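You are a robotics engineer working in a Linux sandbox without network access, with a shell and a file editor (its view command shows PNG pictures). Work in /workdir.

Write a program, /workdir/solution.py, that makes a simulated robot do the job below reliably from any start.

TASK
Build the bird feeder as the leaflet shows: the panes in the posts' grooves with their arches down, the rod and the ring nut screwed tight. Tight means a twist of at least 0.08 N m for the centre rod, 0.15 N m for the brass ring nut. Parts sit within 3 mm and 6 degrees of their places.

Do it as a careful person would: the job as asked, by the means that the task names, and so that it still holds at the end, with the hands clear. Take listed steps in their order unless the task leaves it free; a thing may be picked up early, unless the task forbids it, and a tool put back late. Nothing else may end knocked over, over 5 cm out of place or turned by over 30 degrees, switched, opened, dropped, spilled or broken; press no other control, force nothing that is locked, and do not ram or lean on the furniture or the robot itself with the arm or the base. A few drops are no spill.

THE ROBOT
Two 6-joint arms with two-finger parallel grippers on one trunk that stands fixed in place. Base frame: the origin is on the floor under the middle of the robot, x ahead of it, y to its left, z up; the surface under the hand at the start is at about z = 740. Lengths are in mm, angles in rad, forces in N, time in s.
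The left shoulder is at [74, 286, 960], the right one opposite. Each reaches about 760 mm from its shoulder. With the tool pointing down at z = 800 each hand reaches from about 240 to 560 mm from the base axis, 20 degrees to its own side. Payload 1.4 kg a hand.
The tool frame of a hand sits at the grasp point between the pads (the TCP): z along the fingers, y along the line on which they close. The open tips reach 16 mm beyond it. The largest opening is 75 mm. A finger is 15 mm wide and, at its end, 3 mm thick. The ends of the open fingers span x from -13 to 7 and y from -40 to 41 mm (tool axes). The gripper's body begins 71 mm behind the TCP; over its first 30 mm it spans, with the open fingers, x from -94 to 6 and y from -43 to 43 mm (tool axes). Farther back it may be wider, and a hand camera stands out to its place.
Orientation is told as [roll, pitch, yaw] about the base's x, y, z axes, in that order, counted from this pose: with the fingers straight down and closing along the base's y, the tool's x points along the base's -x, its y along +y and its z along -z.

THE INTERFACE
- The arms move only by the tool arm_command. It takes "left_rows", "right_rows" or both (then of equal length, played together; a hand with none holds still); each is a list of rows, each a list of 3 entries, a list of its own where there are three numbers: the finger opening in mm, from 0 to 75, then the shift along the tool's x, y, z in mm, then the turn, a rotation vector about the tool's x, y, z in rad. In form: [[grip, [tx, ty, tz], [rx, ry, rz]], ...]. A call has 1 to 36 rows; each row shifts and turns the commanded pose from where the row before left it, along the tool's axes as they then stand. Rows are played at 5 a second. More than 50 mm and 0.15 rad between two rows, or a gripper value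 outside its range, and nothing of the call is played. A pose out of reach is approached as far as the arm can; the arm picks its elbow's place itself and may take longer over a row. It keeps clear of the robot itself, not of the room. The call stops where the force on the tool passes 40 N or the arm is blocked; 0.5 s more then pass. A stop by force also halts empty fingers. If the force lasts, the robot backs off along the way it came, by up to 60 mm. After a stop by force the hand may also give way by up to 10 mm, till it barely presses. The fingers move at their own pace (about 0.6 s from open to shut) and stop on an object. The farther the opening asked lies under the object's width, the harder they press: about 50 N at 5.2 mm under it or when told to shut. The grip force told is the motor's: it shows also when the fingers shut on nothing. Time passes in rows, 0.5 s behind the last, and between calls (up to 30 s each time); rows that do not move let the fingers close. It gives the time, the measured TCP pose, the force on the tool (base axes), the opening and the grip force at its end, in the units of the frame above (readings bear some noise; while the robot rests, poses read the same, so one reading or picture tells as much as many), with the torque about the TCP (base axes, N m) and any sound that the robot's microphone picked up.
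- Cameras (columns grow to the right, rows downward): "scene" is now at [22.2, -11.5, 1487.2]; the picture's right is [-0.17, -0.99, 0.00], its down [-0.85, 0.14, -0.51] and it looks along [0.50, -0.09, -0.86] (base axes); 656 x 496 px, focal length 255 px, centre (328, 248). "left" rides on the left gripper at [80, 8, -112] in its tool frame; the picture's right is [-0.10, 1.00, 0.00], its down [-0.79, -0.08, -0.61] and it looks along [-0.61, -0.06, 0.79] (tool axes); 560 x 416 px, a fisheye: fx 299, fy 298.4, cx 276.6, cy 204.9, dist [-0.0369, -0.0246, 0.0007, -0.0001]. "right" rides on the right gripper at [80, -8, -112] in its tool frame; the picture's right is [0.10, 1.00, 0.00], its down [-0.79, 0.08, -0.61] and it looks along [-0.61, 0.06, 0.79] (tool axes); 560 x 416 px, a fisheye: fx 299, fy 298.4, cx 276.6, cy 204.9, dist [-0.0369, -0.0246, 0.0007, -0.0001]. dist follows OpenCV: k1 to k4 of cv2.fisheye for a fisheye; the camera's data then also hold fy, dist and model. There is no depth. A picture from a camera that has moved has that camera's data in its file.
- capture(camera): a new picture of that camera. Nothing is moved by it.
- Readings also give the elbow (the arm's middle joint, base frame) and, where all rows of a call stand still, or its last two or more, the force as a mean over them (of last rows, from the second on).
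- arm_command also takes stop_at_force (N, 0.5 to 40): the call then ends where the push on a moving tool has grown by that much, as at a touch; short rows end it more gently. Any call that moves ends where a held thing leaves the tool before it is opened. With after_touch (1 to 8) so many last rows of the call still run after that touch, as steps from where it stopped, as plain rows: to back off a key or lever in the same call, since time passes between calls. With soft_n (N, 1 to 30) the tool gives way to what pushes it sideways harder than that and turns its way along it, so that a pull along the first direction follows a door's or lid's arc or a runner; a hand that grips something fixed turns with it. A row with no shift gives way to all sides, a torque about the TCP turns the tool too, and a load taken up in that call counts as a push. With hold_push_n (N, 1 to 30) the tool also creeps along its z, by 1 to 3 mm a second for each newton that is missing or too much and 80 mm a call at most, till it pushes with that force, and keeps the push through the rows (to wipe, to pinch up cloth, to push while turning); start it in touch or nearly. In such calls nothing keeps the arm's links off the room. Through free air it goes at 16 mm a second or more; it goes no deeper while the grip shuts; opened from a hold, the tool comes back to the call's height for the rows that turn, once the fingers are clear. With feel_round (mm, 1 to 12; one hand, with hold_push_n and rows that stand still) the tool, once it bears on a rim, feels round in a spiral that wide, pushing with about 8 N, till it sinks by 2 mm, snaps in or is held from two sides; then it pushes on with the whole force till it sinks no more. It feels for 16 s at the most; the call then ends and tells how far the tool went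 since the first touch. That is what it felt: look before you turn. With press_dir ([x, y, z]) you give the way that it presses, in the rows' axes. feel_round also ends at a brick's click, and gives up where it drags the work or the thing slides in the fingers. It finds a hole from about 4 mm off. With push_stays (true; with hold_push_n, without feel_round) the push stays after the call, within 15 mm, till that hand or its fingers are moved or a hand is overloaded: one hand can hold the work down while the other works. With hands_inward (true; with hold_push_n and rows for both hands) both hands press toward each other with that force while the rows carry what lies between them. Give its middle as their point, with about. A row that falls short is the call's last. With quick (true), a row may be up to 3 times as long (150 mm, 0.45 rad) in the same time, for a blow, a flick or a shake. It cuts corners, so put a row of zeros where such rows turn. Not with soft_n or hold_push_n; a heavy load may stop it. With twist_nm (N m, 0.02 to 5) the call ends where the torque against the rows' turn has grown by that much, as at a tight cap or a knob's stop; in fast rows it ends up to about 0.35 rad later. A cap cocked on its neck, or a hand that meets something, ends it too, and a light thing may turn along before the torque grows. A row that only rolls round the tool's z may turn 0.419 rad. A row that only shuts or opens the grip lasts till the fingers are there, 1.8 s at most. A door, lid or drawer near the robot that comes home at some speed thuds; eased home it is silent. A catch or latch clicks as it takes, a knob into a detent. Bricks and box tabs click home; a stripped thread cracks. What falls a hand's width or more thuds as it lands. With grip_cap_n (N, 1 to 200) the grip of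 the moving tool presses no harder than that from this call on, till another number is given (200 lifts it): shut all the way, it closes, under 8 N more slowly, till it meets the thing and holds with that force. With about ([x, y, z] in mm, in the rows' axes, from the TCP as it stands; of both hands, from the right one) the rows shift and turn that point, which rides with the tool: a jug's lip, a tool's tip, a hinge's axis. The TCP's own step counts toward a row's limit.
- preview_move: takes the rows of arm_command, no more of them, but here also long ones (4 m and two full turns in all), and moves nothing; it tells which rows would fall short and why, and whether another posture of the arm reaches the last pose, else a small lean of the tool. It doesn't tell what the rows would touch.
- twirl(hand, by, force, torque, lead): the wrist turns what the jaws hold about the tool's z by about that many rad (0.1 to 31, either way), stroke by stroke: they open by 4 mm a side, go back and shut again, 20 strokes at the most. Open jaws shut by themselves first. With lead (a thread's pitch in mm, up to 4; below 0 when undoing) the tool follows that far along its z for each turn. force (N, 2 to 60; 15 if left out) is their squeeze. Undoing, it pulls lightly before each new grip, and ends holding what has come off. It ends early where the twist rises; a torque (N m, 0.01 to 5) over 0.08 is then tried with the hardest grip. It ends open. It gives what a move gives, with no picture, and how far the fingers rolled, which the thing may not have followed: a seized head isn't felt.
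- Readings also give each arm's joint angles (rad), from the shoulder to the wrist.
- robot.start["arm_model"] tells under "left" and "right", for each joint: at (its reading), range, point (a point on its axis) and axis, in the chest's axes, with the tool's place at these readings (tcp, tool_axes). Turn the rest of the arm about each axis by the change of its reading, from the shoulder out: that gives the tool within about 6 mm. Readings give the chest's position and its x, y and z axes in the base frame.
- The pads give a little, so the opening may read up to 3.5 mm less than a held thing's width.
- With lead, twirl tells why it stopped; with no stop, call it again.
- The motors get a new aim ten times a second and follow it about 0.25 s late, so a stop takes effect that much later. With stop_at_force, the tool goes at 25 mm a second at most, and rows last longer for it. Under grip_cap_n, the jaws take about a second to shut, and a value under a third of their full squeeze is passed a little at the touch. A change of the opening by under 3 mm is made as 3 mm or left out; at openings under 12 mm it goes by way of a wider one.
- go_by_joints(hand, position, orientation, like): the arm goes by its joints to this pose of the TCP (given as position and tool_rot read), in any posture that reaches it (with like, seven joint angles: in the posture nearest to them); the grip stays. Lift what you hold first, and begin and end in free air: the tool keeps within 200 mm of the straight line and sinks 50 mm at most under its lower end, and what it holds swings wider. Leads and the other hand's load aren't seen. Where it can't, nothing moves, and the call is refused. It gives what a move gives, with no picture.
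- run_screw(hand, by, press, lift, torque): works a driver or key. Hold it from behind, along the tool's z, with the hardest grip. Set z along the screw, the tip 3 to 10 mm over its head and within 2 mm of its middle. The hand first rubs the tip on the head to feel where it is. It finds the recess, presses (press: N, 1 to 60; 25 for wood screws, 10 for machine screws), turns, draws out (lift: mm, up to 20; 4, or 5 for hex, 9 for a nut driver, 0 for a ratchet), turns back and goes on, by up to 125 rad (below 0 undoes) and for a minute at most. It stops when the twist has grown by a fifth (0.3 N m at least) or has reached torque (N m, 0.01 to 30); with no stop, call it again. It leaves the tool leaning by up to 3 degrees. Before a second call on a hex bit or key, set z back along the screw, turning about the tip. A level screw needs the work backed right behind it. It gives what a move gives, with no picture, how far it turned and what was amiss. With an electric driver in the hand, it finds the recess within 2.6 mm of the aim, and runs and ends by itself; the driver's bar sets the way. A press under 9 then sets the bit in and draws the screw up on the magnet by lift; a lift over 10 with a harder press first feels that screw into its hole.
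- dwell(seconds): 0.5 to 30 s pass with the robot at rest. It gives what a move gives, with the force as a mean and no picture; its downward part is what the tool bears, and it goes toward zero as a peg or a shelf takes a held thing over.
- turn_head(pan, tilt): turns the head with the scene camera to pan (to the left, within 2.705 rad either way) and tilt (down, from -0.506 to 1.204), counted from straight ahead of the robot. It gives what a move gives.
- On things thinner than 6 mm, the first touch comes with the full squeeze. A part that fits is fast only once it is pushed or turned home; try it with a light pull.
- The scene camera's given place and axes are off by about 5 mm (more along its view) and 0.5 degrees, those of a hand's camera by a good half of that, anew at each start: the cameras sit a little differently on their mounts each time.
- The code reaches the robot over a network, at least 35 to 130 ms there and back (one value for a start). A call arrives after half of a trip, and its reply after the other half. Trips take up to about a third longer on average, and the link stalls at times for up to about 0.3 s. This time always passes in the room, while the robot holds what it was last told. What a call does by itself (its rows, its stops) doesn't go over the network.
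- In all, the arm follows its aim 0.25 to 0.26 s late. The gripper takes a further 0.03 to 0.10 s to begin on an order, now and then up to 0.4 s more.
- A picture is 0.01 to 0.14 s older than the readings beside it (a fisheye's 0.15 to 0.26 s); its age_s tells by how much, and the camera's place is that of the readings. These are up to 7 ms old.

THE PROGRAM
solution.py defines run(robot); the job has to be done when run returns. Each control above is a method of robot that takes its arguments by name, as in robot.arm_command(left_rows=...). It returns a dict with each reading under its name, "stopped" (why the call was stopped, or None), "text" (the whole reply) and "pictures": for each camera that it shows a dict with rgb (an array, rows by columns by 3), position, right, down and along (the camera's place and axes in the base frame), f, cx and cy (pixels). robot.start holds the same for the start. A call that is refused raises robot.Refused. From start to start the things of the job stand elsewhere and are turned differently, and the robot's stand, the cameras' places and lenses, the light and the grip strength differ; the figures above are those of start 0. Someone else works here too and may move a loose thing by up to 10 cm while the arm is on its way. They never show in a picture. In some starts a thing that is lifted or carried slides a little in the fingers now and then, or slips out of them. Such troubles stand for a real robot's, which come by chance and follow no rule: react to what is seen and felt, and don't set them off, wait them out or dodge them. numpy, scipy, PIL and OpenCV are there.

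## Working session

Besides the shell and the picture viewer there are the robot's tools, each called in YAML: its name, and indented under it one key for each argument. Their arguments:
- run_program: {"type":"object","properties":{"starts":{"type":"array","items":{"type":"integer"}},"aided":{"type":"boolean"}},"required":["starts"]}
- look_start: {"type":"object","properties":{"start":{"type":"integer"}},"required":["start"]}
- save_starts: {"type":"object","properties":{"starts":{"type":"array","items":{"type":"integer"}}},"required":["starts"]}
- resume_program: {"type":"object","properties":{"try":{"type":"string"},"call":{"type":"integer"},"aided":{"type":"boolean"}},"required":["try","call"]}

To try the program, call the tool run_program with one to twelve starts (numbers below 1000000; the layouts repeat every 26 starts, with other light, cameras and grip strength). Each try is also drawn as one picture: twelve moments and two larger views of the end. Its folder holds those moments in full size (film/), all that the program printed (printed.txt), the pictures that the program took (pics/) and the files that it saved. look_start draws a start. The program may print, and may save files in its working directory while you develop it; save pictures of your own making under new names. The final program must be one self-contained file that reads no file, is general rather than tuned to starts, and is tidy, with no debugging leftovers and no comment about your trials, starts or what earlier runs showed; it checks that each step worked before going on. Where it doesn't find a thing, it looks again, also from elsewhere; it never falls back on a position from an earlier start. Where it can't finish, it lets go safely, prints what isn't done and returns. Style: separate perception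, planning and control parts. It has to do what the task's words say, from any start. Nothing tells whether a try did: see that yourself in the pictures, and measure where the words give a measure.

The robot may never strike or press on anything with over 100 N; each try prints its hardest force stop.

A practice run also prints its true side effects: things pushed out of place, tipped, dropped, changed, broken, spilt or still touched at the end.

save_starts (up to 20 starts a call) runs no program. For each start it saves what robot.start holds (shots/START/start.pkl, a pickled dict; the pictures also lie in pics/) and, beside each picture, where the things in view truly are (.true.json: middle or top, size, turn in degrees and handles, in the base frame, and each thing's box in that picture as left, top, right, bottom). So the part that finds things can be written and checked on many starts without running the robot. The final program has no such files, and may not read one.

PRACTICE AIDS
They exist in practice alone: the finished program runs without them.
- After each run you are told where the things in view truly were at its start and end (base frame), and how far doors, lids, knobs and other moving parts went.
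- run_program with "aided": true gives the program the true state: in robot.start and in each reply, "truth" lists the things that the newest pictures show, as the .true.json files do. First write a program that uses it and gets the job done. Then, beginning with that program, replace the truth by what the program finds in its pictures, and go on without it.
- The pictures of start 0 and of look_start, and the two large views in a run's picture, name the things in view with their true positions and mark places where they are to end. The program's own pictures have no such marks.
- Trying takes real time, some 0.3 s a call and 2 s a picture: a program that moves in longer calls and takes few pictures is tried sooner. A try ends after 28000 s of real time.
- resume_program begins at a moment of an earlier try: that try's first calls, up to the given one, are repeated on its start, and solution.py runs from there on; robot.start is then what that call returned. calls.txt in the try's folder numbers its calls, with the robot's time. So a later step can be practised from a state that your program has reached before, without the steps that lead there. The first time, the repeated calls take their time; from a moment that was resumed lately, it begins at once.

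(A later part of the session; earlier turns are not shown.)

```bash
cd /workdir; cat src/c_things.py src/f_world.py
```

```text
# Each part's origin is the middle of the face that it sits on when it is built in; z is up.
FLOOR, RIM, RECESS, BASE_STUD = 25.0, 39.0, 10.0, 10.0
POST_LENGTH, TENON, POST_AT = 100.0, 10.0, 45.0
ROD_LENGTH, ROD_STUD = 161.0, 25.0
FRAME_HEIGHT, ROOF_HEIGHT, ROOF_PLUG, WASHER_HEIGHT, PIN = 12.0, 53.5, 8.0, 9.5, 11.0
EAVE = FLOOR + POST_LENGTH + FRAME_HEIGHT
RIDGE, SHOULDER, TIP = EAVE + ROOF_HEIGHT, FLOOR + ROD_LENGTH, FLOOR + ROD_LENGTH + ROD_STUD
UPRIGHT, LYING = 0.0, PI / 2
SKIMMING = 17.0
SIDES = (-1, 1)
CORNERS = tuple(itertools.product(SIDES, SIDES))


def base_shape():
    s = Shape("wood", 14)
    s.box((-120, -90, 0), (120, 90, FLOOR))
    s.cone(pose(), FLOOR, 3, FLOOR + BASE_STUD, 3, None)
    for k in SIDES:
        s.box((-120, k * 76, FLOOR), (120, k * 90, RIM))
        s.box((k * 106, -90, FLOOR), (k * 120, 90, RIM))
        s.bore(shift(k * 82, 0, FLOOR), 18.8, 1.0)
    for k, m in CORNERS:
        s.bore(shift(k * 113, m * 35, RIM), 3.5, 1.0)
        s.bore(shift(k * 35, m * 83, RIM), 3.5, 1.0)
        s.mortise(k * POST_AT, m * POST_AT, FLOOR, 4.7, 1.0)
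    s.square(0, 0, RIM, 120, 90, pitch=7.7)
    s.square(0, 0, RIM, 106, 76, True, pitch=7.7)
    return s.done()


def holder_shape(long, wide, high, holes=(), bore=0.0, chamfer=0.0):
    """A wooden holder that is screwed to the table."""
    s = Shape("wood")
    s.box((-long, -wide, 0), (long, wide, high))
    s.square(0, 0, high, long, wide, pitch=5.1)
    for x, y in holes:
        s.bore(shift(x, y, high), bore, chamfer)
    return s.done()


def rod_shape(radius=6.85, length=ROD_LENGTH):
    s = Shape("steel", 5)
    s.cone(pose(), 0, radius, length, radius, ANY, (False, True))
    s.cone(pose(), length, 2.8, length + ROD_STUD, 2.8, ANY, (False, True))
    return s.done()


def cone_shape():
    s = Shape("yellow")
    s.cone(pose(), 0, 31.3, 24, 13, ends=(True, False))
    s.cone(pose(), 24, 13, 37.7, 13, ends=(False, True))
    s.bore(shift(0, 0, 37.7), 7.6)
    return s.done()


def cup_shape(radius=17.4, high=33.6, inner=15.3):
    s = Shape("blue")
    s.cone(pose(), 0, radius, high, radius)
    s.bore(shift(0, 0, high), inner)
    return s.done()


def post_shape(half=7.85):
    """A post; its grooves face along +x and +y, and widen at the top."""
    s = Shape("red", 5)
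    s.box((-half, -half, 0), (half, half, POST_LENGTH), SKIN, 3.1)
    s.box((-3.9, -3.9, 0.7 - TENON), (3.9, 3.9, 0), SKIN, 2.3)
    s.box((-3.9, -3.9, POST_LENGTH), (3.9, 3.9, POST_LENGTH + TENON - 0.7), SKIN, 2.3)
    for (d, e), k in itertools.product(((X, Y), (Y, X)), SIDES):
        for wide, low, high, pitch in ((2.2, 0.5, 88, 5.3), (3.25, 91, 100, 2.3)):
            s.line(half * d + wide * k * e + low * Z, half * d + wide * k * e + high * Z, d, -k * e, LIT, pitch)
    return s.done()


def pane_shape(half=40.0, high=98.0, arch=17.0):
    s = Shape("glass", 6)
    s.box((-half, -1.5, arch), (half, 1.5, high))
    outline = [vec(-half, 0, 0), vec(-half, 0, high), vec(half, 0, high), vec(half, 0, 0)]
    outline += [arch * vec(math.cos(a), 0, math.sin(a)) for a in np.linspace(0, PI, 7)]
    for k in SIDES:
        s.box((k * arch, -1.5, 0), (k * half, 1.5, arch))
        for a, b in zip(outline, outline[1:] + outline[:1]):
            s.line(a + 1.5 * k * Y, b + 1.5 * k * Y, cross(b - a, Y), k * Y, SKIN, 3.1)
    return s.done()


def frame_shape():
    s = Shape("wood")
    for k in SIDES:
        s.box((-58, k * 30, 0), (58, k * 58, FRAME_HEIGHT))
        s.box((k * 30, -58, 0), (k * 58, 58, FRAME_HEIGHT))
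    s.edges_of_box((-58, -58, 0), (58, 58, FRAME_HEIGHT), SKIN, 8.3)
    s.square(0, 0, FRAME_HEIGHT, 58, 58, pitch=6.1)
    s.square(0, 0, FRAME_HEIGHT, 30, 30, True, 5.1)
    for k, m in CORNERS:
        s.mortise(k * POST_AT, m * POST_AT, FRAME_HEIGHT, 4.7, 0.9)
    return s.done()


def perch_shape(half=49.0, radius=6.0, high=20.0, leg=5.15):
    s = Shape("green", 5)
    s.cone(pose(Z * high, rot(Y * PI / 2)), -half, radius, half, radius)
    for k in SIDES:
        s.cone(shift(k * 35, 0, 0), 0, leg, high - radius, leg, ends=(True, False))
        s.cone(shift(k * 35, 0, 0), -PIN, 3, 0, 3, None)
    return s.done()


def roof_shape():
    s = Shape("green", 12)
    rings = [[(k * r, m * r, z) for k, m in ((1, 1), (-1, 1), (-1, -1), (1, -1))]
             for r, z in ((80, 0), (80, 3.5), (12, 38.7))]
    s.solid(np.vstack(rings))
    s.box((-29, -29, -ROOF_PLUG), (29, 29, 0))
    slopes = [rot(Z * i * PI / 2) @ vec(35.2, 0, 68) for i in range(5)]
    for i in range(4):
        s.line(rings[0][i - 1], rings[0][i], -Z, slopes[i] * (1, 1, 0), SKIN, 5.1)
        s.line(rings[1][i - 1], rings[1][i], slopes[i], slopes[i] * (1, 1, 0), SKIN, 5.1)
        s.line(rings[1][i], rings[2][i], slopes[i], slopes[i + 1], SKIN, 5.1)
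    s.grain = 5
    s.cone(pose(), 38.7, 13.75, ROOF_HEIGHT, 13.75, ANY, (False, True))
    s.bore(shift(0, 0, ROOF_HEIGHT), 7.8)
    return s.done()


def washer_shape(radius=16.8, high=WASHER_HEIGHT):
    s = Shape("copper", 5)
    s.cone(pose(), 0, radius, high, radius)
    s.bore(shift(0, 0, high), 3.5)
    return s.done()


def nut_shape(radius=12.4, high=17.6, middle=31.0, ring=11.0, wire=2.2):
    """The ring nut; its ring lies in the plane y = 0."""
    s = Shape("brass", 5)
    s.cone(pose(), 0, radius, high, radius)
    s.bore(turn(X * PI), 3.2)
    centres = [vec(ring * math.sin(a), 0, middle + ring * math.cos(a)) for a in np.arange(13) * PI / 6]
    for a, b in zip(centres, centres[1:]):
        s.cone(pose(a, rotation_onto(Z, b - a)), 0, wire, norm(b - a), wire, ends=(False, False))
    return s.done()


def joined_shape(shape, poses):
    """The solids of several like things as one shape."""
    s = Shape(shape.colour)
    for t, (_, corners, _) in itertools.product(poses, shape.solids):
        s.solid(carry(t, corners))
    return s.done()


def zone_shape(low, high):
    s = Shape("dark")
    s.box(low, high)
    return s.done()


def spins(count):
    return np.array([turn(Z * a) for a in np.linspace(0, 2 * PI, count, endpoint=False)])


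def from_above(height):
    return pose(Z * height, TOOL_DOWN) @ shift(2, 0, 0)


# How a thing is turned: with which grasp, and to which twist (N m).
Thread = collections.namedtuple("Thread", "grasp width twist")


class Kind:
    """What is known of a sort of thing beforehand: its shape, how it may lie, and how it may be gripped.

    folds tells in how many steps round its z it looks the same (0: in any). A rest is a pose in which it stays on the
    table, and the turn after which that looks the same; the first is the usual one. The twins are the turns, end over
    end and in so many rolls round its z, after which its outline is much the same.
    """

    def __init__(self, name, shape, folds, squeeze=200.0, rests=(UPRIGHT,), rolls=1):
        self.name, self.shape, self.folds, self.squeeze = name, shape, folds, squeeze
        self.spins = self.seat_spins = spins(folds or 24)
        self.twins = turned_by(spins(rolls)[:, None], np.outer((0, PI), X), shape.middle).reshape(-1, 4, 4)
        self.rests = [(self.resting(turn(X * tip)), 2 * PI if tip else folds and 2 * PI / folds) for tip in rests]
        self.stances = np.array([t @ twin for t in [pose()] + [rest for rest, _ in self.rests] for twin in self.twins])
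        self.widths = self.costs = self.shallow = self.presses = np.zeros(0)
        self.grasps, self.thread = np.zeros((0, 4, 4)), None

    def fits(self, catches, play, span=0.0, mate=None, entry=0.0, fall=0.0):
        """How it goes in: straight down from the height entry, onto things of the kind mate, till the height fall.

        It may catch at the heights in catches, unless its points at span from its axis are within play (x, y).
        It is lined up at the height hover, where it is still free to move.
        """
        self.catches, self.play, self.span, self.mate = catches, vec(*play), span, mate
        self.entry, self.fall = max(entry, *catches), fall
        self.hover = self.entry if mate is not None and mate.thread else catches[0]

    def screws(self, lead_in, thread):
        """Its thread takes hold once it has gone on by lead_in."""
        self.thread, self.seat_spins = thread, spins(24)
        self.fall = self.entry - lead_in

    def apart(self, a, b):
        """How far its middle lies apart in two poses, and how far it is turned, its symmetry aside."""
        angles = [norm(offset(a, b @ spin)[3:]) for spin in self.spins] if self.folds else [angle_between(a[:3, 2], b[:3, 2])]
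        return norm(carry(a - b, self.shape.middle)), min(angles)

    def settled(self, t):
        """A pose turned round the middle into the nearest of the stances that it may have on a level face."""
        ups = self.stances[:, 2, :3]
        return turned_by(t, rotvec(rotation_onto(ups[(ups @ t[2, :3]).argmax()], t[2, :3])), self.shape.middle)

    def resting(self, t):
        return shift(0, 0, -carry(t, self.shape.corners)[:, 2].min()) @ t

    def pinch(self, point, closing, way, width, depth, tilts, cost=0.0):
        """Adds grasps: the pads close on a point that lies so deep beyond the TCP.

        The way in is tilted round the closing line, and the fingertips never reach farther than without a tilt.
        At the depth SKIMMING they are planned to stop short of the point, and then go on till they meet what it lies on.
        """
        way = np.asarray(way, float)
        for tilt in tilts:
            along = rot(np.multiply(closing, tilt)) @ way
            tool = pose(point, np.c_[cross(closing, along), closing, along]) @ shift(3 - 0.4 * depth, 0, -depth)
            excess = ((carry(tool, FINGERTIP) - point) @ way).max() - (FINGERTIP[0][2] - depth)
            self.grasps = np.concatenate([self.grasps, [pose(-max(excess, 0) * way) @ tool]])
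            self.widths, self.costs = np.r_[self.widths, width], np.r_[self.costs, cost + 0.3 * min(abs(tilt), 1)]
            self.shallow = np.r_[self.shallow, max(depth - 11.5, 0)]
            self.presses = np.r_[self.presses, 4.5 * (depth == SKIMMING)]


def fan(most, pitch=0.2):
    return np.arange(-most, most + 1e-6, pitch)


BASE = Kind("base", base_shape(), 2)
for along, sign in itertools.product((-55, 0, 55), SIDES):
    BASE.pinch((along, 83, 34), sign * Y, -Z, 14, 10, fan(0.9, 0.3), abs(along) / 150)
    BASE.pinch((113, 0.6 * along, 34), sign * X, -Z, 14, 10, fan(0.9, 0.3), 0.2 + abs(along) / 150)

ROD = Kind("rod", rod_shape(), 0, rests=[LYING])
ROD.fits([BASE_STUD], (0.6, 0.6))
ROD.screws(5.0, Thread(from_above(148), 14, 0.08))
for height, extra in ((146, 0), (115, 0.1), (80, 0.2), (40, 0.6)):
    ROD.pinch((0, 0, height), X, -Z, 14, 2 if height > 100 else 12, fan(1.6), extra)
ROD.costs += 1.5 * np.arccos(-ROD.grasps[:, 2, 2])

CONE = Kind("cone", cone_shape(), 0, rests=[UPRIGHT, 2.03])
CONE.fits([ROD_LENGTH], (1.0, 1.0), mate=ROD, entry=ROD_LENGTH + ROD_STUD, fall=15.0)
CONE.pinch((0, 0, 31), X, -Z, 26, 10, fan(1.5, 0.15))
CONE.pinch((0, 0, 33), X, -Z, 26, 12.5, fan(1.2, 0.15), 0.8)
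CONE.pinch((0, 0, 31), X, unit(-Y + 0.3 * Z), 26, 10, fan(0.6), 0.8)
CONE.pinch((0, 0, 1), X, Z, 61, 8, fan(0.6), 1.5)

CUP = Kind("cup", cup_shape(), 0, squeeze=20.0, rests=[UPRIGHT, LYING])
CUP.fits([RECESS], (0.8, 0.8))
CUP.pinch((0, 0, 25), X, -Z, 36, 8, fan(1.6))
CUP.pinch((0, 0, 29), X, -Z, 36, 12.5, fan(1.2, 0.15), 0.8)
CUP.pinch((0, 0, 8), X, Z, 36, 8, fan(1.6), 0.8)

POST = Kind("post", post_shape(), 1, rests=[LYING], rolls=4)
POST.fits([TENON], (0.8, 0.8), 6)
for closing, (height, extra) in itertools.product((X, Y, -X, -Y), ((84, 0), (50, 0.3))):
    POST.pinch((0, 0, height), closing, -Z, 16, 2 if height > 60 else 9, fan(1.6), extra)
for closing in (X, Y, -X, -Y):
    POST.pinch((0, 0, 16), closing, Z, 16, 2, fan(1.5, 0.3), 0.5)
    for height, side in itertools.product((4, 20, 35, 50, 65, 80, 96), SIDES):
        POST.pinch((0, 0, height), closing, side * cross(closing, Z), 16, 11.5, fan(0.9, 0.3), 0.8 + (abs(height - 50) > 40))

PANE = Kind("pane", pane_shape(), 2, rests=[LYING])
PANE.fits([POST_LENGTH], (0.9, 0.5), 39, POST, POST_LENGTH + TENON, 1.0)
for across in range(-24, 25, 4):
    PANE.pinch((across, 0, 89), Y, -Z, 3, 11, fan(1.05, 0.15), abs(across) / 100)
for across, height in itertools.product((-28, 28), (25, 45, 60, 75)):
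    PANE.pinch((across, 0, height), Y, -np.sign(across) * X, 3, 6, fan(1.2), 0.5)
for across, side in itertools.product((-28, 28), SIDES):
    PANE.pinch((across, 0, 9), side * Y, Z, 3, 9, fan(1.2), 0.8)
    PANE.pinch((across, 0, 2), X, side * Y, 24, 10, fan(0.9, 0.15), 2.0)
    PANE.pinch((across, 0, 2), X, side * Y, 24, SKIMMING, fan(0.9, 0.15), 2.5)

FRAME = Kind("frame", frame_shape(), 4)
FRAME.fits([TENON], (0.9, 0.9), 45, POST, TIP - FLOOR - POST_LENGTH)
for along, sign in itertools.product((-15, 0, 15), SIDES):
    FRAME.pinch((44, along, 7.5), sign * X, -Z, 28, 12, fan(0.9, 0.15), abs(along) / 150)
    FRAME.pinch((48, along, 6), sign * Z, -X, 12, 8, fan(0.9, 0.3), 1.0)

PERCH = Kind("perch", perch_shape(), 2, rests=[LYING - 0.04])
PERCH.fits([PIN], (0.6, 0.7), 35)
for along, angle in itertools.product((-17, 0, 17), np.radians((-45, -30, -18, 0, 18, 30, 45))):
    PERCH.pinch((along, 0, 20), rot(X * angle) @ Y, rot(X * angle) @ -Z, 12, 10, fan(0.8), abs(along) / 100)
for side, roll in itertools.product(SIDES, (-0.15, 0, 0.15)):
    for along in (-45, -17, 0, 17, 45):
        PERCH.pinch((along, 0, 20), rot(X * roll) @ Z * side, rot(X * roll) @ -Y * side, 12, 13.5 + 8 * abs(roll),
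                    fan(0.96, 0.16), abs(along) / 100 + 2 * abs(roll))
    for along in (-17, 17):
        PERCH.pinch((along, 0, 20), rot(X * 3 * roll) @ Z * side, rot(X * 3 * roll) @ -Y * side, 12, 8, fan(0.9, 0.3), 0.2)
    for along, (height, width) in itertools.product((-35, 35), ((4, 10.3), (-7, 6))):
        for closing in (X, -X):
            PERCH.pinch((along, 0, height), rot(Z * roll) @ closing, rot(Z * roll) @ -Y * side, width, 13.5 + 8 * abs(roll),
                        fan(0.96, 0.16), 0.6 + 2 * abs(roll) + (height < 0))

ROOF = Kind("roof", roof_shape(), 4)
ROOF.fits([SHOULDER + ROOF_PLUG - EAVE, ROOF_PLUG], (1.0, 1.0), 30, ROD, TIP + ROOF_PLUG - EAVE)
for angle in np.radians((0, 22.5, 45, 67.5)):
    ROOF.pinch((0, 0, 47), rot(Z * angle) @ X, -Z, 28, 11, fan(0.8))
ROOF.pinch((0, 0, -4), X, Z, 58, 13.5, fan(0.9, 0.15), 1.0)

WASHER = Kind("washer", washer_shape(), 0)
WASHER.fits([TIP - RIDGE], (0.5, 0.5), mate=ROD)
WASHER.pinch((0, 0, 6.5), X, -Z, 34, 12.5, fan(0.8, 0.1))
WASHER.pinch((0, 0, 4.75), X, Y, 34, 10, fan(0.6), 1.0)

NUT = Kind("nut", nut_shape(), 2, rests=[LYING, UPRIGHT])
NUT.fits([TIP - RIDGE - WASHER_HEIGHT], (0.5, 0.5), mate=ROD)
NUT.screws(5.0, Thread(from_above(22.5), 25, 0.15))
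NUT.pinch((0, 0, 9), Y, -Z, 25, 10, fan(2.4))
NUT.pinch((0, 0, 33), Y, -Z, 4.4, 4, fan(1.6))
for roll in (-0.35, 0, 0.35):
    NUT.pinch((0, 0, 9), rot(Z * roll) @ X, -Z, 25, 10, fan(2.4), abs(roll))
    NUT.pinch((0, 0, 9), rot(Z * roll) @ X, rot(Z * roll) @ Y, 25, 12.5, fan(1.0), 0.5 + abs(roll))
for side in SIDES:
    NUT.pinch((0, 0, 22), side * Z, Y, 44, 13, fan(1.0), 1.5)

PERCH_BLOCK = Kind("perch block", holder_shape(85, 55, 17, itertools.product(43 * (np.arange(4) - 1.5), (-35, 35)),
                                               3.9, 0.6), 2)
POST_RACK = Kind("post rack", holder_shape(85.5, 17, 16), 2)
PANE_RACK = Kind("pane rack", holder_shape(75, 48, 28), 2)
ROD_BLOCK = Kind("rod block", holder_shape(22, 22, 43, [(0, 0)], 8.6), 4)

# What each holder holds, how deep, and where.
STOCK = {POST_RACK: (POST, TENON, [flat(46 * i - 69, 0, 16, PI / 2) for i in range(4)]),
         PANE_RACK: (PANE, 24.0, [flat(40 * i - 60, 0, 4, PI / 2) for i in range(4)]),
         ROD_BLOCK: (ROD, 39.0, [shift(0, 0, 4)])}
PERCH_SLOTS = [flat(43 * (i - 1.5), 0, 17, PI / 2) for i in range(4)]

# The parts' places on the base, in the leaflet's order.
QUARTERS = [turn(Z * i * PI / 2) for i in range(4)]
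SEATS = {ROD: [shift(0, 0, FLOOR)],
         CONE: [shift(0, 0, FLOOR)],
         CUP: [shift(k * 82, 0, FLOOR - RECESS) for k in SIDES],
         POST: [quarter @ shift(-POST_AT, -POST_AT, FLOOR) for quarter in QUARTERS],
         PANE: [quarter @ shift(0, POST_AT, FLOOR) for quarter in QUARTERS],
         FRAME: [shift(0, 0, FLOOR + POST_LENGTH)],
         PERCH: [quarter @ shift(0, 113 if i % 2 else 83, RIM) for i, quarter in enumerate(QUARTERS)],
         ROOF: [shift(0, 0, EAVE)],
         WASHER: [shift(0, 0, RIDGE)],
         NUT: [shift(0, 0, RIDGE + WASHER_HEIGHT)]}


class Thing(Node):
    """A part or a holder. It has to be lifted by depth to come free; seat is its place once it is built in.

    One that is astray may lie in any pose; one that is started has been turned onto its thread.
    """

    def __init__(self, kind, t, parent=None, depth=0.0):
        super().__init__(t, parent, kind.shape, kind.name)
        self.kind, self.depth, self.seat, self.astray, self.started = kind, depth, None, False, False

    def middle(self):
        return carry(self.world(), self.shape.middle)


class World:
    """The robot and the things as far as they are known, and how pictures improve on that."""

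    SLACK = vec(0.15, 0.15, 0.15, 0.001, 0.001, 0.001)
    PLAY = vec(0.6, 0.6, 0.6, 0.0025, 0.0025, 0.0025)
    SLIP = vec(7, 0.3, 7, 0.02, 0.2, 0.02)
    NUDGE = vec(4, 4, 0.5, 0, 0, 0.03)
    ASTRAY = vec(10, 10, 10, 0.04, 0.04, 0.04)

    def __init__(self, start):
        self.estimate, self.things, self.zones, self.sides = Estimate(), [], [], None
        self.refuted, self.knocks = [], []
        self.left, self.right = self.arms = [Arm(name, start) for name in ("left", "right")]
        self.plate = Node(pose(), None, plate_shape(), "plate")
        self.head = Node(camera_pose(start["pictures"]["scene"]))
        self.head_camera = Node(pose(), self.head)
        self.estimate.doubt(self.head_camera, (5, 5, 8, 0.009, 0.009, 0.009))
        for arm in self.arms:
            self.doubt_links(arm)
            self.estimate.doubt(arm.tool, self.PLAY)
            self.estimate.doubt(arm.camera, (2.2, 2.2, 2.2, 0.004, 0.004, 0.004))
            view = self.view(arm.name, start["pictures"][arm.name])
            for finger in arm.fingers:
                self.measure(view, finger)

    def doubt_links(self, arm, share=1.0):
        for i, (link, axis) in enumerate(zip(arm.links, arm.axes)):
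            turns = (0.003 if i else 0.013) + 0.03 * np.abs(axis)
            self.estimate.doubt(link, share * np.r_[(0.5, 0.5, 0.5) if i else (6, 4, 2), turns])

    def read(self, reply):
        for arm in self.arms:
            before = arm.q
            arm.read(reply)
            moved = np.abs(arm.q - before).max()
            if moved > 0.003:
                self.estimate.fade(arm.tool, arm.nominal[6], 0.85 * math.exp(-moved / 0.4), self.PLAY)
            if arm.held and arm.gap < 0.45 * arm.pinch:
                self.lose(arm.held)

    def view(self, name, picture):
        if name == "scene":
            self.head.t = camera_pose(picture)
            return View(picture, self.head_camera)
        return View(picture, (self.left if name == "left" else self.right).camera)

    def other(self, arm):
        return self.left if arm is self.right else self.right

    def holder(self, thing):
        return next((arm for arm in self.arms if arm.held is thing), None)

    def of_kind(self, *kinds):
        return [thing for thing in self.things if thing.kind in kinds]

    @property
    def base(self):
        return self.of_kind(BASE)[0]

    def lay(self, thing, t, spread, twist):
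        """Takes a thing to lie at pose t, give or take a level shift and a turn round the upright."""
        thing.t, thing.parent, thing.depth = t, None, 0.0
        level = pose(thing.shape.middle, t[:3, :3].T)
        self.estimate.doubt(thing, (spread, spread, 0.1, 0.001, 0.001, twist), True, level)
        if t[2, 2] < 0.9:
            self.estimate.doubt(thing, (0.3, 0.3, 0.3, 0.03, 0.01, 0.03), axes=pose(thing.shape.middle))

    def lose(self, thing):
        """Takes a thing to have fallen straight down till it met something."""
        for arm in self.arms:
            arm.held = None if arm.held is thing else arm.held
        falls = moved_by(thing.world(), np.outer(np.arange(0, thing.middle()[2] - TABLE + 8, 4), -Z))
        gaps = still_room(self, [thing]).gaps_over_table(thing.shape, falls)
        self.lay(thing, falls[np.argmax(gaps < -2)], 40.0, 1.0)
        thing.astray = True
        self.knocks.append(thing.middle())

    def forget(self, thing):
        self.things.remove(thing)
        self.refuted.append((thing.kind, thing.middle()))

    def stand(self, thing, holder, t, depth, lean=0.02):
        """Takes a thing to stand in a holder, with some play; a post stands upright on its shoulder."""
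        thing.t, thing.parent, thing.depth = t, holder, depth
        lean, twist = (0.002, 0.06) if thing.kind is POST and holder.kind is BASE else (lean, 0.03)
        self.estimate.doubt(thing, (0.7, 0.7, 0.4, lean, lean, twist), True)

    def grasped(self, hold, thing):
        """Takes in that a hand has shut on a thing: the pads have centred it and turned it square to them."""
        self.estimate.rehang(thing, hold.arm.tool)
        slip = offset(hold.grasp, inv(thing.t)) * (1, 0, 1, 0, 1, 0)
        thing.t = inv(hold.grasp @ step(slip))
        self.estimate.doubt(thing, (1.2, 0.6, 1.2, 0.02, 0.04, 0.03), True, inv(thing.t))
        hold.arm.held, hold.arm.pinch, thing.started = thing, hold.arm.gap, False

    def free_seats(self, kind):
        return [seat for seat in SEATS[kind] if not any(thing.seat is seat for thing in self.things)]

    def misfit(self, thing, seat):
        """How far the middle of a thing is from where it belongs in a seat, and how far it leans."""
        t = inv(seat) @ relative(thing, self.base)
        return carry(t, thing.shape.middle) - thing.shape.middle, angle_between(t[:3, 2], Z)

    def sits(self, thing, seat):
        way, lean = self.misfit(thing, seat)
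        return norm(way) < 2.7 and lean < 0.09 and thing.kind.apart(self.base.world() @ seat, thing.world())[1] < 0.3

    def unsure(self, node, reference=None):
        """How far a node may be from where it is thought to be."""
        return math.sqrt(np.linalg.eigvalsh(self.estimate.spread(node, reference)[:3, :3])[-1])

    def solids(self):
        return self.things + [self.plate] + self.left.body + self.right.body

    def blinds(self):
        """All that may hide a thing from a camera."""
        return [node for node in self.solids() if node.name != "camera"]

    def try_fit(self, view, thing, extra=0.0, start=None):
        """Fits a thing in a view, within what is known of it and an extra covariance: gives a Sighting.

        With start, a pose at which it already lies on its edges, there is no wide search.
        """
        others = self.blinds()
        before = self.estimate.spread(thing, view.node) + np.diag(self.SLACK ** 2) + extra
        belief = Belief(thing, before)
        reach, twist = pixel_doubt(view, thing, before)
        if start is not None:
            thing.t, reach = start, 0
        elif reach > 4:
            turns = np.linspace(-twist, twist, 2 * int(twist / 0.03) + 1) if twist > 0.03 else (0.0,)
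            slide_into_place(view, thing, belief, others, min(round(reach), 36), turns)
        trace = fit(view, thing, belief, others, (7, 5, 3, 2) if reach > 8 else (4, 3, 2))
        shares, t, change = (trace.share(), trace.fair_share()), thing.t, offset(belief.mean, thing.t)
        thing.t = belief.mean
        return Sighting(len(trace.points), *shares, change @ belief.weight @ change, reach, t,
                        (thing, view.node, before, change, belief.covariance))

    def rival(self, view, thing, poses):
        """Which of some other poses of a thing suits a view best: by how much better than its own, and as fitted."""
        t, sightings = thing.t, []
        for each in [t, *poses]:
            thing.t = each
            sightings.append(self.try_fit(view, thing, np.diag(self.SLACK ** 2) * 20, each))
        thing.t = t
        best = max(sightings[1:], key=worth)
        return (worth(best) - worth(sightings[0])) * (best.share > 0.5), best.t

    def measure(self, view, thing, least=0.5, wider=None, axes=None, start=None):
        """Improves the estimate by a thing's edges in a view; tells whether the thing was seen.

        With wider, a spread along and round its axes or those of a pose in its frame, it may have moved unnoticed.
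        """
        seen = self.try_fit(view, thing, start=start)
        if wider is not None and seen.count > 20 and (seen.fair < 0.65 or seen.surprise > 20):
            root = (np.eye(6) if axes is None else adjoint(axes)) * wider
            moved = self.try_fit(view, thing, root @ root.T)
            better = moved.fair > seen.fair + (-0.03 if seen.surprise > 20 else 0.2)
            if better and moved.count >= 25 and moved.share > max(least, 0.5) and moved.surprise < 30:
                self.estimate.doubt(thing, wider, axes=axes)
                seen = moved
        if seen.share < least or seen.surprise > 40:
            return False
        self.estimate.learn(*seen.result)
        return True

    def measure_held(self, view, thing):
        """Measures a thing that may have turned in the fingers, or slid down between them."""
        if self.try_fit(view, thing).fair < 0.72:
            down = unit(thing.parent.world()[2, :3] * (-1, 0, -1))
            gain, t = self.rival(view, thing, moved_by(thing.t, np.outer(range(3, 22, 3), down)))
            if gain > (16 if thing.kind is ROD else 12):
                thing.t = t
                self.estimate.doubt(thing, 0.3 * self.SLIP, axes=inv(t))
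        return self.measure(view, thing, 0.4, self.SLIP, inv(thing.t))

    def take_bearings(self, view, arm):
        """Corrects an arm's errors by the firm things that its camera shows; gives those."""
        marks = self.of_kind(BASE)
        if marks and not self.measure(view, marks[0], wider=self.NUDGE):
            seen = self.try_fit(view, marks[0], np.diag(self.ASTRAY ** 2))
            if seen.count > 150 and seen.share > 0.75:
                self.doubt_links(arm, 0.5)
                self.estimate.doubt(marks[0], self.NUDGE)
            if seen.count <= 150 or seen.share <= 0.75 or not self.measure(view, marks[0]):
                marks = []
        marks += [thing for thing in self.of_kind(FRAME, ROOF) if thing.seat is not None and self.measure(view, thing, 0.6)]
        for holder in sorted(self.of_kind(PERCH_BLOCK, *STOCK), key=lambda thing: -len(thing.shape.edges)):
            seen = self.try_fit(view, holder)
            plain = seen.share > 0.6 if seen.reach < 8 else seen.share > 0.8 and (seen.count > 90 or marks)
            if plain and seen.surprise < 25:
                self.estimate.learn(*seen.result)
                marks.append(holder)
        return marks


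Sighting = collections.namedtuple("Sighting", "count share fair surprise reach t result")


def worth(sighting):
    """How much a fit speaks for a pose, counted in edge points."""
    return 50 * sighting.fair + sighting.share * (sighting.count + 6) - sighting.count / 2


def pixel_doubt(view, thing, covariance):
    """How far, in pixels, a thing may show from where it is expected, and how far turned."""
    t, middle = thing.world(), thing.shape.middle
    sight = carry(inv(t), view.eye()) - middle
    moves = adjoint(pose(-middle))
    covariance = moves @ covariance @ moves.T
    across = np.eye(3) - np.outer(unit(sight), unit(sight))
    slide = math.sqrt(np.linalg.eigvalsh(across @ covariance[:3, :3] @ across)[-1])
    twist = math.sqrt(unit(sight) @ covariance[3:, 3:] @ unit(sight))
    return 3 * slide * view.focal[0] / norm(sight), min(3 * twist, 0.3)
```

```bash
cd /workdir; cat src/j_grasp.py src/k_site.py
```

```text
# ======================================================================================================================
# Planning: grasps
# ======================================================================================================================

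BACK_OFF, TAKE_GAP, LEAVE_GAP, TURN_GAP, LIFT = 35.0, 12.0, 8.0, 22.0, 12.0
STROKE_STEP = 0.08


class Hold:
    """A way to hold a thing: the arm, the tool's pose in the thing's frame, and the width between the pads.

    The hand may come in with a slight lean, which the thing takes on as the fingers shut, and may at last press down
    by some mm. A rough hold is askew, and only serves to get a thing out of a tight place.
    """

    def __init__(self, arm, grasp, width, lean=0.0, press=0.0, rough=False):
        self.arm, self.grasp, self.width, self.lean, self.press, self.rough = arm, grasp, width, turn(X * lean), press, rough

    def tool(self, thing, back=0.0):
        return thing.world() @ self.grasp @ self.lean @ shift(0, 0, -back)


def strain(room):
    """The cost of a posture that keeps so far from the limits."""
    return np.where(room > 0.03, 0.06 / np.maximum(room, 0.03), np.inf)


def tightness(clearance):
    return np.where(clearance > 0, 1 / (1 + np.maximum(clearance, 0) / 2), np.inf)


def still_room(world, without=()):
    """The obstacles that stay when the arms are out of the way."""
    nodes = [thing for thing in world.things if thing not in without and not world.holder(thing)]
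    return Room(nodes + world.zones + [world.plate])


def grasp_costs(arm, room, kind, t, grasps, gaps, rise, past_it=True):
    """The cost of each grasp for taking or leaving a thing at pose t, from where it is lifted by rise.

    The hand has to come in along its z with the given gap, clear of all else and, with past_it, of the thing.
    """
    tools, gaps = (t @ grasps).reshape(-1, 4, 4), np.broadcast_to(gaps, grasps.shape[:-2]).ravel()
    stages = [tools, tools @ shift(0, 0, -BACK_OFF), moved_by(tools, rise * Z)]
    stages += [moved_by(tools, height * Z) for height in np.arange(35, rise - 10, 35)]
    postures, margins = arm.inverse(stages, 1)
    costs = strain(margins.min(0))
    with_thing = Room(room.nodes + [Node(t, None, kind.shape)]) if past_it else room
    for i, stage in enumerate(postures):
        rows = np.flatnonzero(np.isfinite(costs))
        if len(rows):
            cost = tightness((with_thing if i < 2 else room).clearance(arm, stage[rows], gaps[rows]))
            costs[rows] += cost if i == 0 else 0.3 * cost
    return costs.reshape(grasps.shape[:-2])


def all_grasps(kind):
    """A kind's grasps in each of its spins."""
    return kind.spins[:, None] @ kind.grasps


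def take_costs(world, thing, without=()):
    """The cost of each of a thing's grasps for each arm, and the lean that they call for: none, if there is a choice."""
    kind, room, choices = thing.kind, still_room(world, (thing, *without)), []
    neighbours = Room([node for node in room.nodes if not node.hangs_on(thing.parent)])
    for lean in (0.0, 0.09, -0.09) if kind is PANE else (0.0,):
        grasps = all_grasps(kind) @ turn(X * lean)
        costs = np.array([grasp_costs(arm, room, kind, thing.world(), grasps, kind.widths + TAKE_GAP, thing.depth + LIFT)
                          for arm in world.arms])
        for arm, table in zip(world.arms, costs):
            spin, i = np.nonzero(np.isfinite(table))
            shut = hand_parts(arm, thing.world() @ grasps[spin, i], kind.widths[i])
            table[spin, i] += np.clip(2 - np.min([neighbours.gaps(*part) for part in shut], 0) / 4, 0, 3)
        choices.append((costs + kind.costs + 5 * abs(lean), lean))
        if choices[0][0].min() < 2:
            break
    return min(choices, key=lambda choice: choice[0].min())


def seat_costs(world, arm, thing, seat, grasps, widths):
    """The cost of each of some grasps for putting a thing into a seat, in each of the spins that it may have there."""
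    kind = thing.kind
    t = world.base.world() @ seat @ shift(0, 0, kind.fall)
    costs = grasp_costs(arm, still_room(world, [thing]), kind, t, kind.seat_spins[:, None] @ grasps,
                        widths + LEAVE_GAP, kind.entry - kind.fall + LIFT, False)
    if kind.thread:
        onward = np.maximum.accumulate([np.roll(costs, i, 0) for i in range(9)])
        costs = onward[2] + 0.25 * np.isinf(onward).sum(0)
    return costs


def cheapest(costs):
    return np.unravel_index(np.argmin(costs), np.shape(costs))


def plan_seating(world, arm, seats):
    """The cheapest of some seats for what an arm holds: (cost, seat, the thing's pose in it)."""
    thing = arm.held
    costs = [seat_costs(world, arm, thing, seat, inv(thing.t)[None], arm.gap)[:, 0] for seat in seats]
    i, spin = cheapest(costs)
    return costs[i][spin], seats[i], seats[i] @ thing.kind.seat_spins[spin]


def seating_options(world, arm, thing, seats):
    """The cost of each of a kind's grasps for putting a thing in the best of some seats."""
    kind = thing.kind
    return np.min([seat_costs(world, arm, thing, seat, kind.grasps, kind.widths) for seat in seats], (0, 1))


def plan_stroke(room, arm, thing, tool, gap):
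    """The postures that turn a tool clockwise round an upright thing, as far as it goes."""
    angles = np.arange(0, 3.5, STROKE_STEP)
    postures, margins = arm.inverse([spun(tool, thing.world()[:3, 3], -angle) for angle in angles])
    clear = room.clearance(arm, postures, gap)
    bad = (margins < 0.031) | (clear < min(1, clear[0] - 1)) | np.r_[False, np.abs(np.diff(postures, axis=0)).max(1) > 0.5]
    return postures[:max(bad.argmax(), 1)] if bad.any() else postures


def plan_screwing(world, thing):
    """The hold on a thing that stands on its thread from which the longest strokes can be made."""
    thread, room, choices = thing.kind.thread, still_room(world, [thing]), []
    for arm, spin in itertools.product(world.arms, spins(24)):
        tool = thing.world() @ spin @ thread.grasp
        postures = plan_stroke(room, arm, thing, tool, thread.width + TURN_GAP)
        cost = 3 * strain(arm.room(postures)).max() + 5 * (arm.inverse(tool @ shift(0, 0, -BACK_OFF))[1] < 0.01)
        if len(postures) > 6 and np.isfinite(cost):
            choices.append((cost - len(postures), Hold(arm, spin @ thread.grasp, thread.width)))
    if not choices:
        raise Trouble("no way to turn the " + thing.name)
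    return min(choices, key=first)[1]


def arm_nodes(arm, q, gap):
    """An arm's parts as they would stand in some posture."""
    frames = arm.frames(q[None])
    parts = hand_parts(arm, frames[6], gap) + [(arm.joints[i].shape, frames[i]) for i in (1, 2, 3)]
    return [Node(poses[0], None, shape) for shape, poses in parts]


def hands_apart(hold, taker, grasps, widths):
    """How far a second hand keeps from one that holds a thing, while the one comes in and the other leaves."""
    tools = np.array([hold.grasp, hold.grasp @ shift(0, 0, -BACK_OFF / 2)])
    parts = hand_parts(hold.arm, tools, [hold.width, hold.width + LEAVE_GAP])
    giver = Room([Node(t, None, shape) for shape, poses in parts for t in poses])
    return np.min([giver.gaps(shape, poses) for back in (0, BACK_OFF / 2)
                   for shape, poses in hand_parts(taker, grasps @ shift(0, 0, -back), widths + TAKE_GAP)], 0)


def plan_hand_over(world, thing, hold, wishes, rng):
    """Where and how the other hand takes a thing over; wishes are the costs of the kind's grasps for it.

    Gives (cost, the giver's posture, the taker's hold), or None.
    """
    kind, giver, taker = thing.kind, hold.arm, world.other(hold.arm)
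    spin, index = np.nonzero(np.broadcast_to(np.isfinite(wishes), all_grasps(kind).shape[:2]))
    if not len(index):
        return None
    grasps, widths = all_grasps(kind)[spin, index], kind.widths[index]
    costs = (wishes + kind.costs + kind.shallow)[index] + 3 * tightness(hands_apart(hold, taker, grasps, widths) - 2) - 0.4
    costs += 1 + grasps[:, :3, 2] @ hold.grasp[:3, 2]
    best = np.argsort(costs)[:min(40, np.isfinite(costs).sum())]
    if not len(best):
        return None
    grasps, widths, costs = grasps[best], widths[best], costs[best]

    count = 500
    tools = np.tile(pose(), (count, 1, 1))
    tools[:, :3, 3] = rng.uniform((280, -220, 850), (580, 220, 1080), (count, 3))
    angles = rng.uniform((-2.0, 0.0, -2.0), (0.3, 1.7, 2.0), (count, 3)) * (giver.side, -1, 1)
    tools[:, :3, :3] = Rotation.from_euler("ZYZ", angles).as_matrix() @ TOOL_DOWN
    giving, margins = giver.inverse([tools, tools @ shift(0, 0, -BACK_OFF)], 1)
    away = np.linalg.norm(tools[:, :2, 3] - world.base.world()[:2, 3], axis=1)
    own = strain(margins.min(0)) + np.clip((190 - away) / 100, 0, 1) + (tools[:, 2, 3] - 850) / 400
    room = still_room(world, [thing])
    rows = np.flatnonzero(np.isfinite(own))
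    rows = rows[room.clearance(giver, giving[0, rows], hold.width, (kind.shape, inv(hold.grasp))) > 20]
    taken = (tools[rows] @ inv(hold.grasp))[:, None] @ grasps
    taking, margins = taker.inverse([taken, taken @ shift(0, 0, -BACK_OFF)], 1)
    total = own[rows, None] + costs + strain(margins.min(0))
    for i, j in zip(*np.unravel_index(np.argsort(total, None)[:min(60, np.isfinite(total).sum())], total.shape)):
        limbs = Room(arm_nodes(giver, giving[0, rows[i]], hold.width)[4:] + room.nodes)
        if limbs.clearance(taker, taking[:, i, j], widths[j] + TAKE_GAP).min() > 20:
            return total[i, j], giving[0, rows[i]], Hold(taker, grasps[j], widths[j])
    return None


def relay_options(world, arm, thing, wishes):
    """The cost of each of a kind's grasps for the other hand, if an arm is then to take the thing back as it wishes."""
    kind, costs = thing.kind, [np.full(len(wishes), np.inf)]
    for spin, i in itertools.product(kind.spins[::len(kind.spins) // 4 + 1], np.argsort(wishes + kind.costs)[:18:3]):
        if np.isfinite(wishes[i]):
            hold = Hold(arm, spin @ kind.grasps[i], kind.widths[i])
            apart = hands_apart(hold, world.other(arm), kind.grasps, kind.widths)
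            costs.append(wishes[i] + 1 + kind.grasps[:, :3, 2] @ hold.grasp[:3, 2] + tightness(apart - 4))
    return np.min(costs, 0)


def plan_take(world, thing, seats, rng):
    """How to take a thing: so that it can go straight to a seat, else by a hand-over, else anyhow. None if not at all."""
    kind = thing.kind
    takes, lean = take_costs(world, thing)

    def hold(choice):
        return Hold(world.arms[choice[0]], all_grasps(kind)[choice[1:]], kind.widths[choice[2]], lean, kind.presses[choice[2]])

    if not np.isfinite(takes).any():
        return None
    if seats:
        wishes = np.array([seating_options(world, arm, thing, seats) for arm in world.arms])
        direct = takes + wishes[:, None]
        if direct.min() < 4.5:
            return hold(cheapest(direct))
        choices = [(direct.min(), cheapest(direct))]
        onward = [relay_options(world, arm, thing, wish) for arm, wish in zip(world.arms, wishes)][::-1]
        varied = takes + rng.uniform(0, 0.5, takes.shape) + np.minimum(onward, 9)[:, None]
        for choice in zip(*np.unravel_index(np.argsort(varied, None)[:min(6, np.isfinite(takes).sum())], takes.shape)):
            over = plan_hand_over(world, thing, hold(choice), wishes[1 - choice[0]], rng)
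            if over:
                choices.append((takes[choice] + over[0], choice))
        if np.isfinite(min(choices, key=first)[0]):
            return hold(min(choices, key=first)[1])
        takes += np.where(np.isfinite(wishes.min(1)), 0, 2)[:, None, None]
    return hold(cheapest(takes))


def plan_rough_take(world, thing, rng):
    """A rough hold on a thing that lies within easy reach but where none of its grasps has room; or None."""
    kind, t, room, count = thing.kind, thing.world(), still_room(world, [thing]), 30000
    index, changes = rng.integers(len(kind.grasps), size=count), rng.uniform(-1, 1, (count, 4))
    askew = turned_by(pose(), changes[:, :3] * (0.55, 0.15, 0.45), vec(1, 0, 13))
    grasps = rng.choice(kind.spins, count) @ kind.grasps[index] @ moved_by(askew, np.outer(1.5 * changes[:, 3] - 1, Z))
    rows = np.flatnonzero((t @ grasps)[:, 2, 2] < -0.4)[:5000]
    costs = kind.costs[index[rows]] + np.linalg.norm(changes[rows, :3] * (2, 0, 2), axis=1) - 0.5 * changes[rows, 3]
    costs = [costs + grasp_costs(arm, room, kind, t, grasps[rows], kind.widths[index[rows]] + TAKE_GAP, thing.depth + LIFT)
             + (np.inf if norm((thing.middle() - arm.foot)[:2]) > 600 else 0) for arm in world.arms]
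    if not np.isfinite(costs).any():
        return None
    arm, row = cheapest(costs)
    i = index[rows[row]]
    return Hold(world.arms[arm], grasps[rows[row]], kind.widths[i], press=kind.presses[i], rough=True)


def plan_pairing(world, things, seats):
    """The seat for the first of some like things, chosen so that all of them can be put in with the least trouble."""
    kind = things[0].kind
    takes = np.array([take_costs(world, thing, things[:i])[0].min(1) for i, thing in enumerate(things)])
    puts = np.array([[seating_options(world, arm, things[0], [seat]) for arm in world.arms] for seat in seats])
    direct = (takes[:, None] + puts).min((2, 3))
    handed = 4 + (takes.min(2)[:, None] + (puts + kind.costs).min(2)[:, ::-1]).min(2)
    costs = np.minimum(np.minimum(direct, handed), 15)
    order = min(itertools.permutations(range(len(seats)), len(things)), key=lambda way: costs[range(len(way)), way].sum())
    return seats[order[0]]


def plan_spot(world, arm, keep_off, rng):
    """A free place on the table, in easy reach, where an arm can put down what it holds; keep_off is a Room.

    Where the hand can't get so low, the thing is set down on its edge, to tip over from there.
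    """
    thing, room = arm.held, still_room(world, [arm.held])
    brink, grasp = 25 + thing.shape.radius, inv(thing.t)
    spots = rng.uniform((215, world.sides[0] + brink, -PI), (620, world.sides[1] - brink, PI), (3000, 3))
    spots = np.array([flat(x, y, TABLE, yaw) for x, y, yaw in spots])
    rests = [rest @ spin for rest, _ in thing.kind.rests for spin in thing.kind.spins]
    rest = min(rests, key=lambda t: (t @ grasp)[2, 2].round(1))
    for tip in np.arange(0, 1.6, 0.25):
        poses = spots @ thing.kind.resting(turn(tip * unit(cross((rest @ grasp)[:3, 2], -Z))) @ rest)
        costs = strain(arm.inverse(poses @ grasp, 1)[1])
        poses, costs = poses[np.isfinite(costs)], costs[np.isfinite(costs)]
        costs += np.linalg.norm(poses[:, :2, 3] - thing.middle()[:2], axis=1) / 300
        costs += np.maximum(np.linalg.norm(poses[:, :2, 3] - arm.foot[:2], axis=1) - 380, 0) / 100
        free = np.minimum(room.gaps(thing.shape, poses), keep_off.gaps(thing.shape, poses))
        costs += np.where(free > 13, (Room.FAR - free) / 5, np.inf)
        for i in np.argsort(costs)[:min(100, np.isfinite(costs).sum())]:
            if grasp_costs(arm, room, thing.kind, moved_by(poses[i], 3 * Z), grasp[None], arm.gap + 16, 40)[0] < 3:
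                return poses[i]
    raise Trouble("no free place for the " + thing.name)


def plan_pull(world, arm, thing):
    """Which way and how far a thing can be drawn towards an arm, and the point of its outline to draw it by."""
    room, t, out = still_room(world, [thing]), thing.world(), unit((thing.middle() - arm.foot) * (1, 1, 0))
    pulls = [rot(Z * angle) @ out * -length for angle in fan(1.2, 0.3) for length in (25, 45, 70, 100)]
    pulls = [pull for pull in pulls if room.gaps(thing.shape, moved_by(t, np.outer((0.3, 0.6, 1), pull))).min() > 8]
    pull = min(pulls or [-25 * out], key=lambda way: way @ out + 0.3 * norm(way))
    beads, back = carry(t, thing.shape.beads[:, :3]), -unit(pull)
    middle = beads.mean(0)
    behind = ((beads - middle) @ back + thing.shape.beads[:, 3])[np.abs(cross(beads - middle, back)[:, 2]) < 15].max(initial=0)
    return pull, middle + behind * back


def plan_rake(world, hold, stick, thing, rng):
    """How a part in a hand goes down behind a thing and draws it nearer: (cost, the tool's first pose, its way)."""
    arm, beads, count = hold.arm, stick.shape.beads, 600
    pull, rear = plan_pull(world, arm, thing)
    back, load = -unit(pull), (stick.shape, inv(hold.grasp))
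    angles = rng.uniform((-0.6, -1.7, -PI), (0.6, -0.4, PI), (count, 3))
    angles[:, 0] += math.atan2(rear[1] - arm.foot[1], rear[0] - arm.foot[0])
    tools = np.tile(pose(), (count, 1, 1))
    tools[:, :3, :3] = Rotation.from_euler("ZYZ", angles).as_matrix() @ TOOL_DOWN
    points = carry(load[1], beads[:, :3]) @ tools[:, :3, :3].transpose(0, 2, 1)
    low = (points[..., 2] - beads[:, 3]).argmin(1)
    tips = points[np.arange(count), low]
    tools[:, :3, 3] = vec(*rear[:2], TABLE + 2.5) + 12 * back + beads[low, 3:] * (back + Z) - tips
    way = pull - 12 * back
    postures, margins = arm.inverse([moved_by(tools, by) for by in (0 * Z, 45 * Z, way / 2, way)], 1)
    costs = strain(margins.min(0)) + np.maximum((points @ back).max(1) - tips @ back - 8, 0) / 10
    costs += (TABLE + 100 - tools[:, 2, 3]) / 40
    rows = np.argsort(costs)[:min(60, np.isfinite(costs).sum())]
    if not len(rows):
        return np.inf, None, way
    rooms = [still_room(world, [stick])] * 2 + [still_room(world, [stick, thing])] * 2
    clear = np.min([np.minimum(room.clearance(arm, stage[rows], hold.width) - 2, room.gaps(load[0], tool @ load[1]) - 3)
                    for room, stage, tool in zip(rooms, postures, arm.forward(postures[:, rows]))], 0)
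    costs = costs[rows] + 3 * tightness(clear)
    return costs.min(), tools[rows[costs.argmin()]], way


def plan_stick(world, thing, rng):
    """Another loose part, and the hold on it, with which a thing can be raked."""
    choices = [(np.inf, None, None)]
    for stick in world.of_kind(PERCH, NUT):
        if stick is not thing and stick.seat is None and not thing.parent and min(choices, key=first)[0] > 3:
            kind, takes = stick.kind, take_costs(world, stick)[0]
            takes += rng.uniform(0, 0.3, takes.shape) - np.abs(kind.grasps[:, 0, 3]) / 60
            for arm, costs in zip(world.arms, takes):
                for i in zip(*np.unravel_index(np.argsort(costs, None)[:min(5, np.isfinite(costs).sum())], costs.shape)):
                    hold = Hold(arm, all_grasps(kind)[i], kind.widths[i[1]])
                    choices.append((costs[i] + plan_rake(world, hold, stick, thing, rng)[0], stick, hold))
    if not np.isfinite(min(choices, key=first)[0]):
        raise Trouble("the %s is out of reach" % thing.name)
    return min(choices, key=first)[1:]


# ======================================================================================================================
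# Planning: the place to build at
# ======================================================================================================================

def fixed_room(world):
    holders = world.of_kind(PERCH_BLOCK, *STOCK)
    return Room([thing for thing in world.things if any(map(thing.hangs_on, holders))] + world.zones + [world.plate])


def plan_site(world):
    """Where both arms reach all of the feeder: square to the robot, and as near to its middle as the holders allow."""
    quarters = round(yaw_of(world.base.t) / (PI / 2))
    sites = np.array([flat(336 if quarters % 2 else 322, y, TABLE, quarters * PI / 2) for y in range(0, 250, 5)])
    return sites[np.argmax(fixed_room(world).gaps(BASE.shape, sites) > 11)]


def sliding(a, b):
    """The poses that the base goes through from a to b."""
    way = offset(a, b)
    return np.array([between(a, b, share) for share in np.linspace(0, 1, int(norm(way[:3]) / 10 + abs(way[5]) * 15) + 2)])


def plan_slide(world, site):
    """The poses that the base goes through to a site, past the holders."""
    start, room, ways = world.base.t, fixed_room(world), []
    least = min(8, room.gaps(BASE.shape, start[None])[0] - 2)
    (x0, y0), (x1, y1) = start[:2, 3], site[:2, 3]
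    for x, y, turned in itertools.product(np.linspace(x0, x1, 4), (y0, (y0 + y1) / 2, *(max(y0, y1) + vec(15, 35, 60))),
                                          (0.3, 1.0)):
        via = flat(x, y, TABLE, yaw_of(start) + turned * wrap(yaw_of(site) - yaw_of(start)))
        ways.append(np.vstack([sliding(start, via), sliding(via, site)[1:]]))
    for way in [sliding(start, site)] + sorted(ways, key=len):
        if room.gaps(BASE.shape, way).min() > least:
            return way
    raise Trouble("no way for the base past the holders")


def swept_room(way):
    """The space that the base needs on its way and at its end."""
    around = zone_shape((-145, -115, 0), (145, 115, RIM))
    return Room([Node(t, None, BASE.shape) for t in way[::3]] + [Node(way[-1], None, around)])


def in_the_way(world, way):
    room, fixed = swept_room(way), fixed_room(world).nodes
    loose = [thing for thing in world.things if not thing.hangs_on(world.base) and thing not in fixed]
    now = Room([world.base])
    return [thing for thing in loose for t in [thing.world()[None]]
            if room.gaps(thing.shape, t)[0] < min(12, now.gaps(thing.shape, t)[0] - 2)]


def litter(world, wanted):
    """The other loose parts that lie on or against the feeder, or over a wanted one: the highest first."""
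    feeder = Room([thing for thing in world.things if thing is world.base or thing.seat is not None])
    above = Room([Node(t, None, wanted.shape) for t in moved_by(wanted.world(), np.outer((6, 15, 30), Z))])
    loose = [thing for thing in world.of_kind(*SEATS)
             if thing is not wanted and thing.seat is None and not thing.started and not world.holder(thing)]
    things = [thing for thing in loose for t in [thing.world()[None]]
              if feeder.gaps(thing.shape, t)[0] < 3 or above.gaps(thing.shape, t)[0] < -1.5]
    return sorted(things, key=lambda thing: -thing.middle()[2])


def plan_drag(world, way):
    """The hold on the base's rim that takes it farthest along a way, and through how many of its poses."""
    room, best = still_room(world, [world.base]), []
    grasps = all_grasps(BASE).reshape(-1, 4, 4)
    widths, along = np.tile(BASE.widths, 2), unit(way[-1, :3, 3] - way[0, :3, 3])
    lever = np.abs(cross((way[0] @ grasps)[:, :3, 3] - way[0, :3, 3], along)[:, 2])
    for arm in world.arms:
        costs = np.array([grasp_costs(arm, room, BASE, t, grasps, widths + TAKE_GAP, 0) for t in way[::2]])
        costs = np.maximum.accumulate(costs, 0)
        total = costs + np.tile(BASE.costs, 2) + lever / 60 + 6 * np.linspace(1, 0, len(costs))[:, None]
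        if len(costs) > 1:
            total[0] = np.inf
        reached, i = cheapest(total)
        count = len(way) if reached == len(costs) - 1 else 2 * reached + 1
        best.append((total[reached, i], Hold(arm, grasps[i], widths[i]), count))
    if not np.isfinite(min(best, key=first)[0]):
        raise Trouble("no hold on the base")
    return min(best, key=first)[1:]
```

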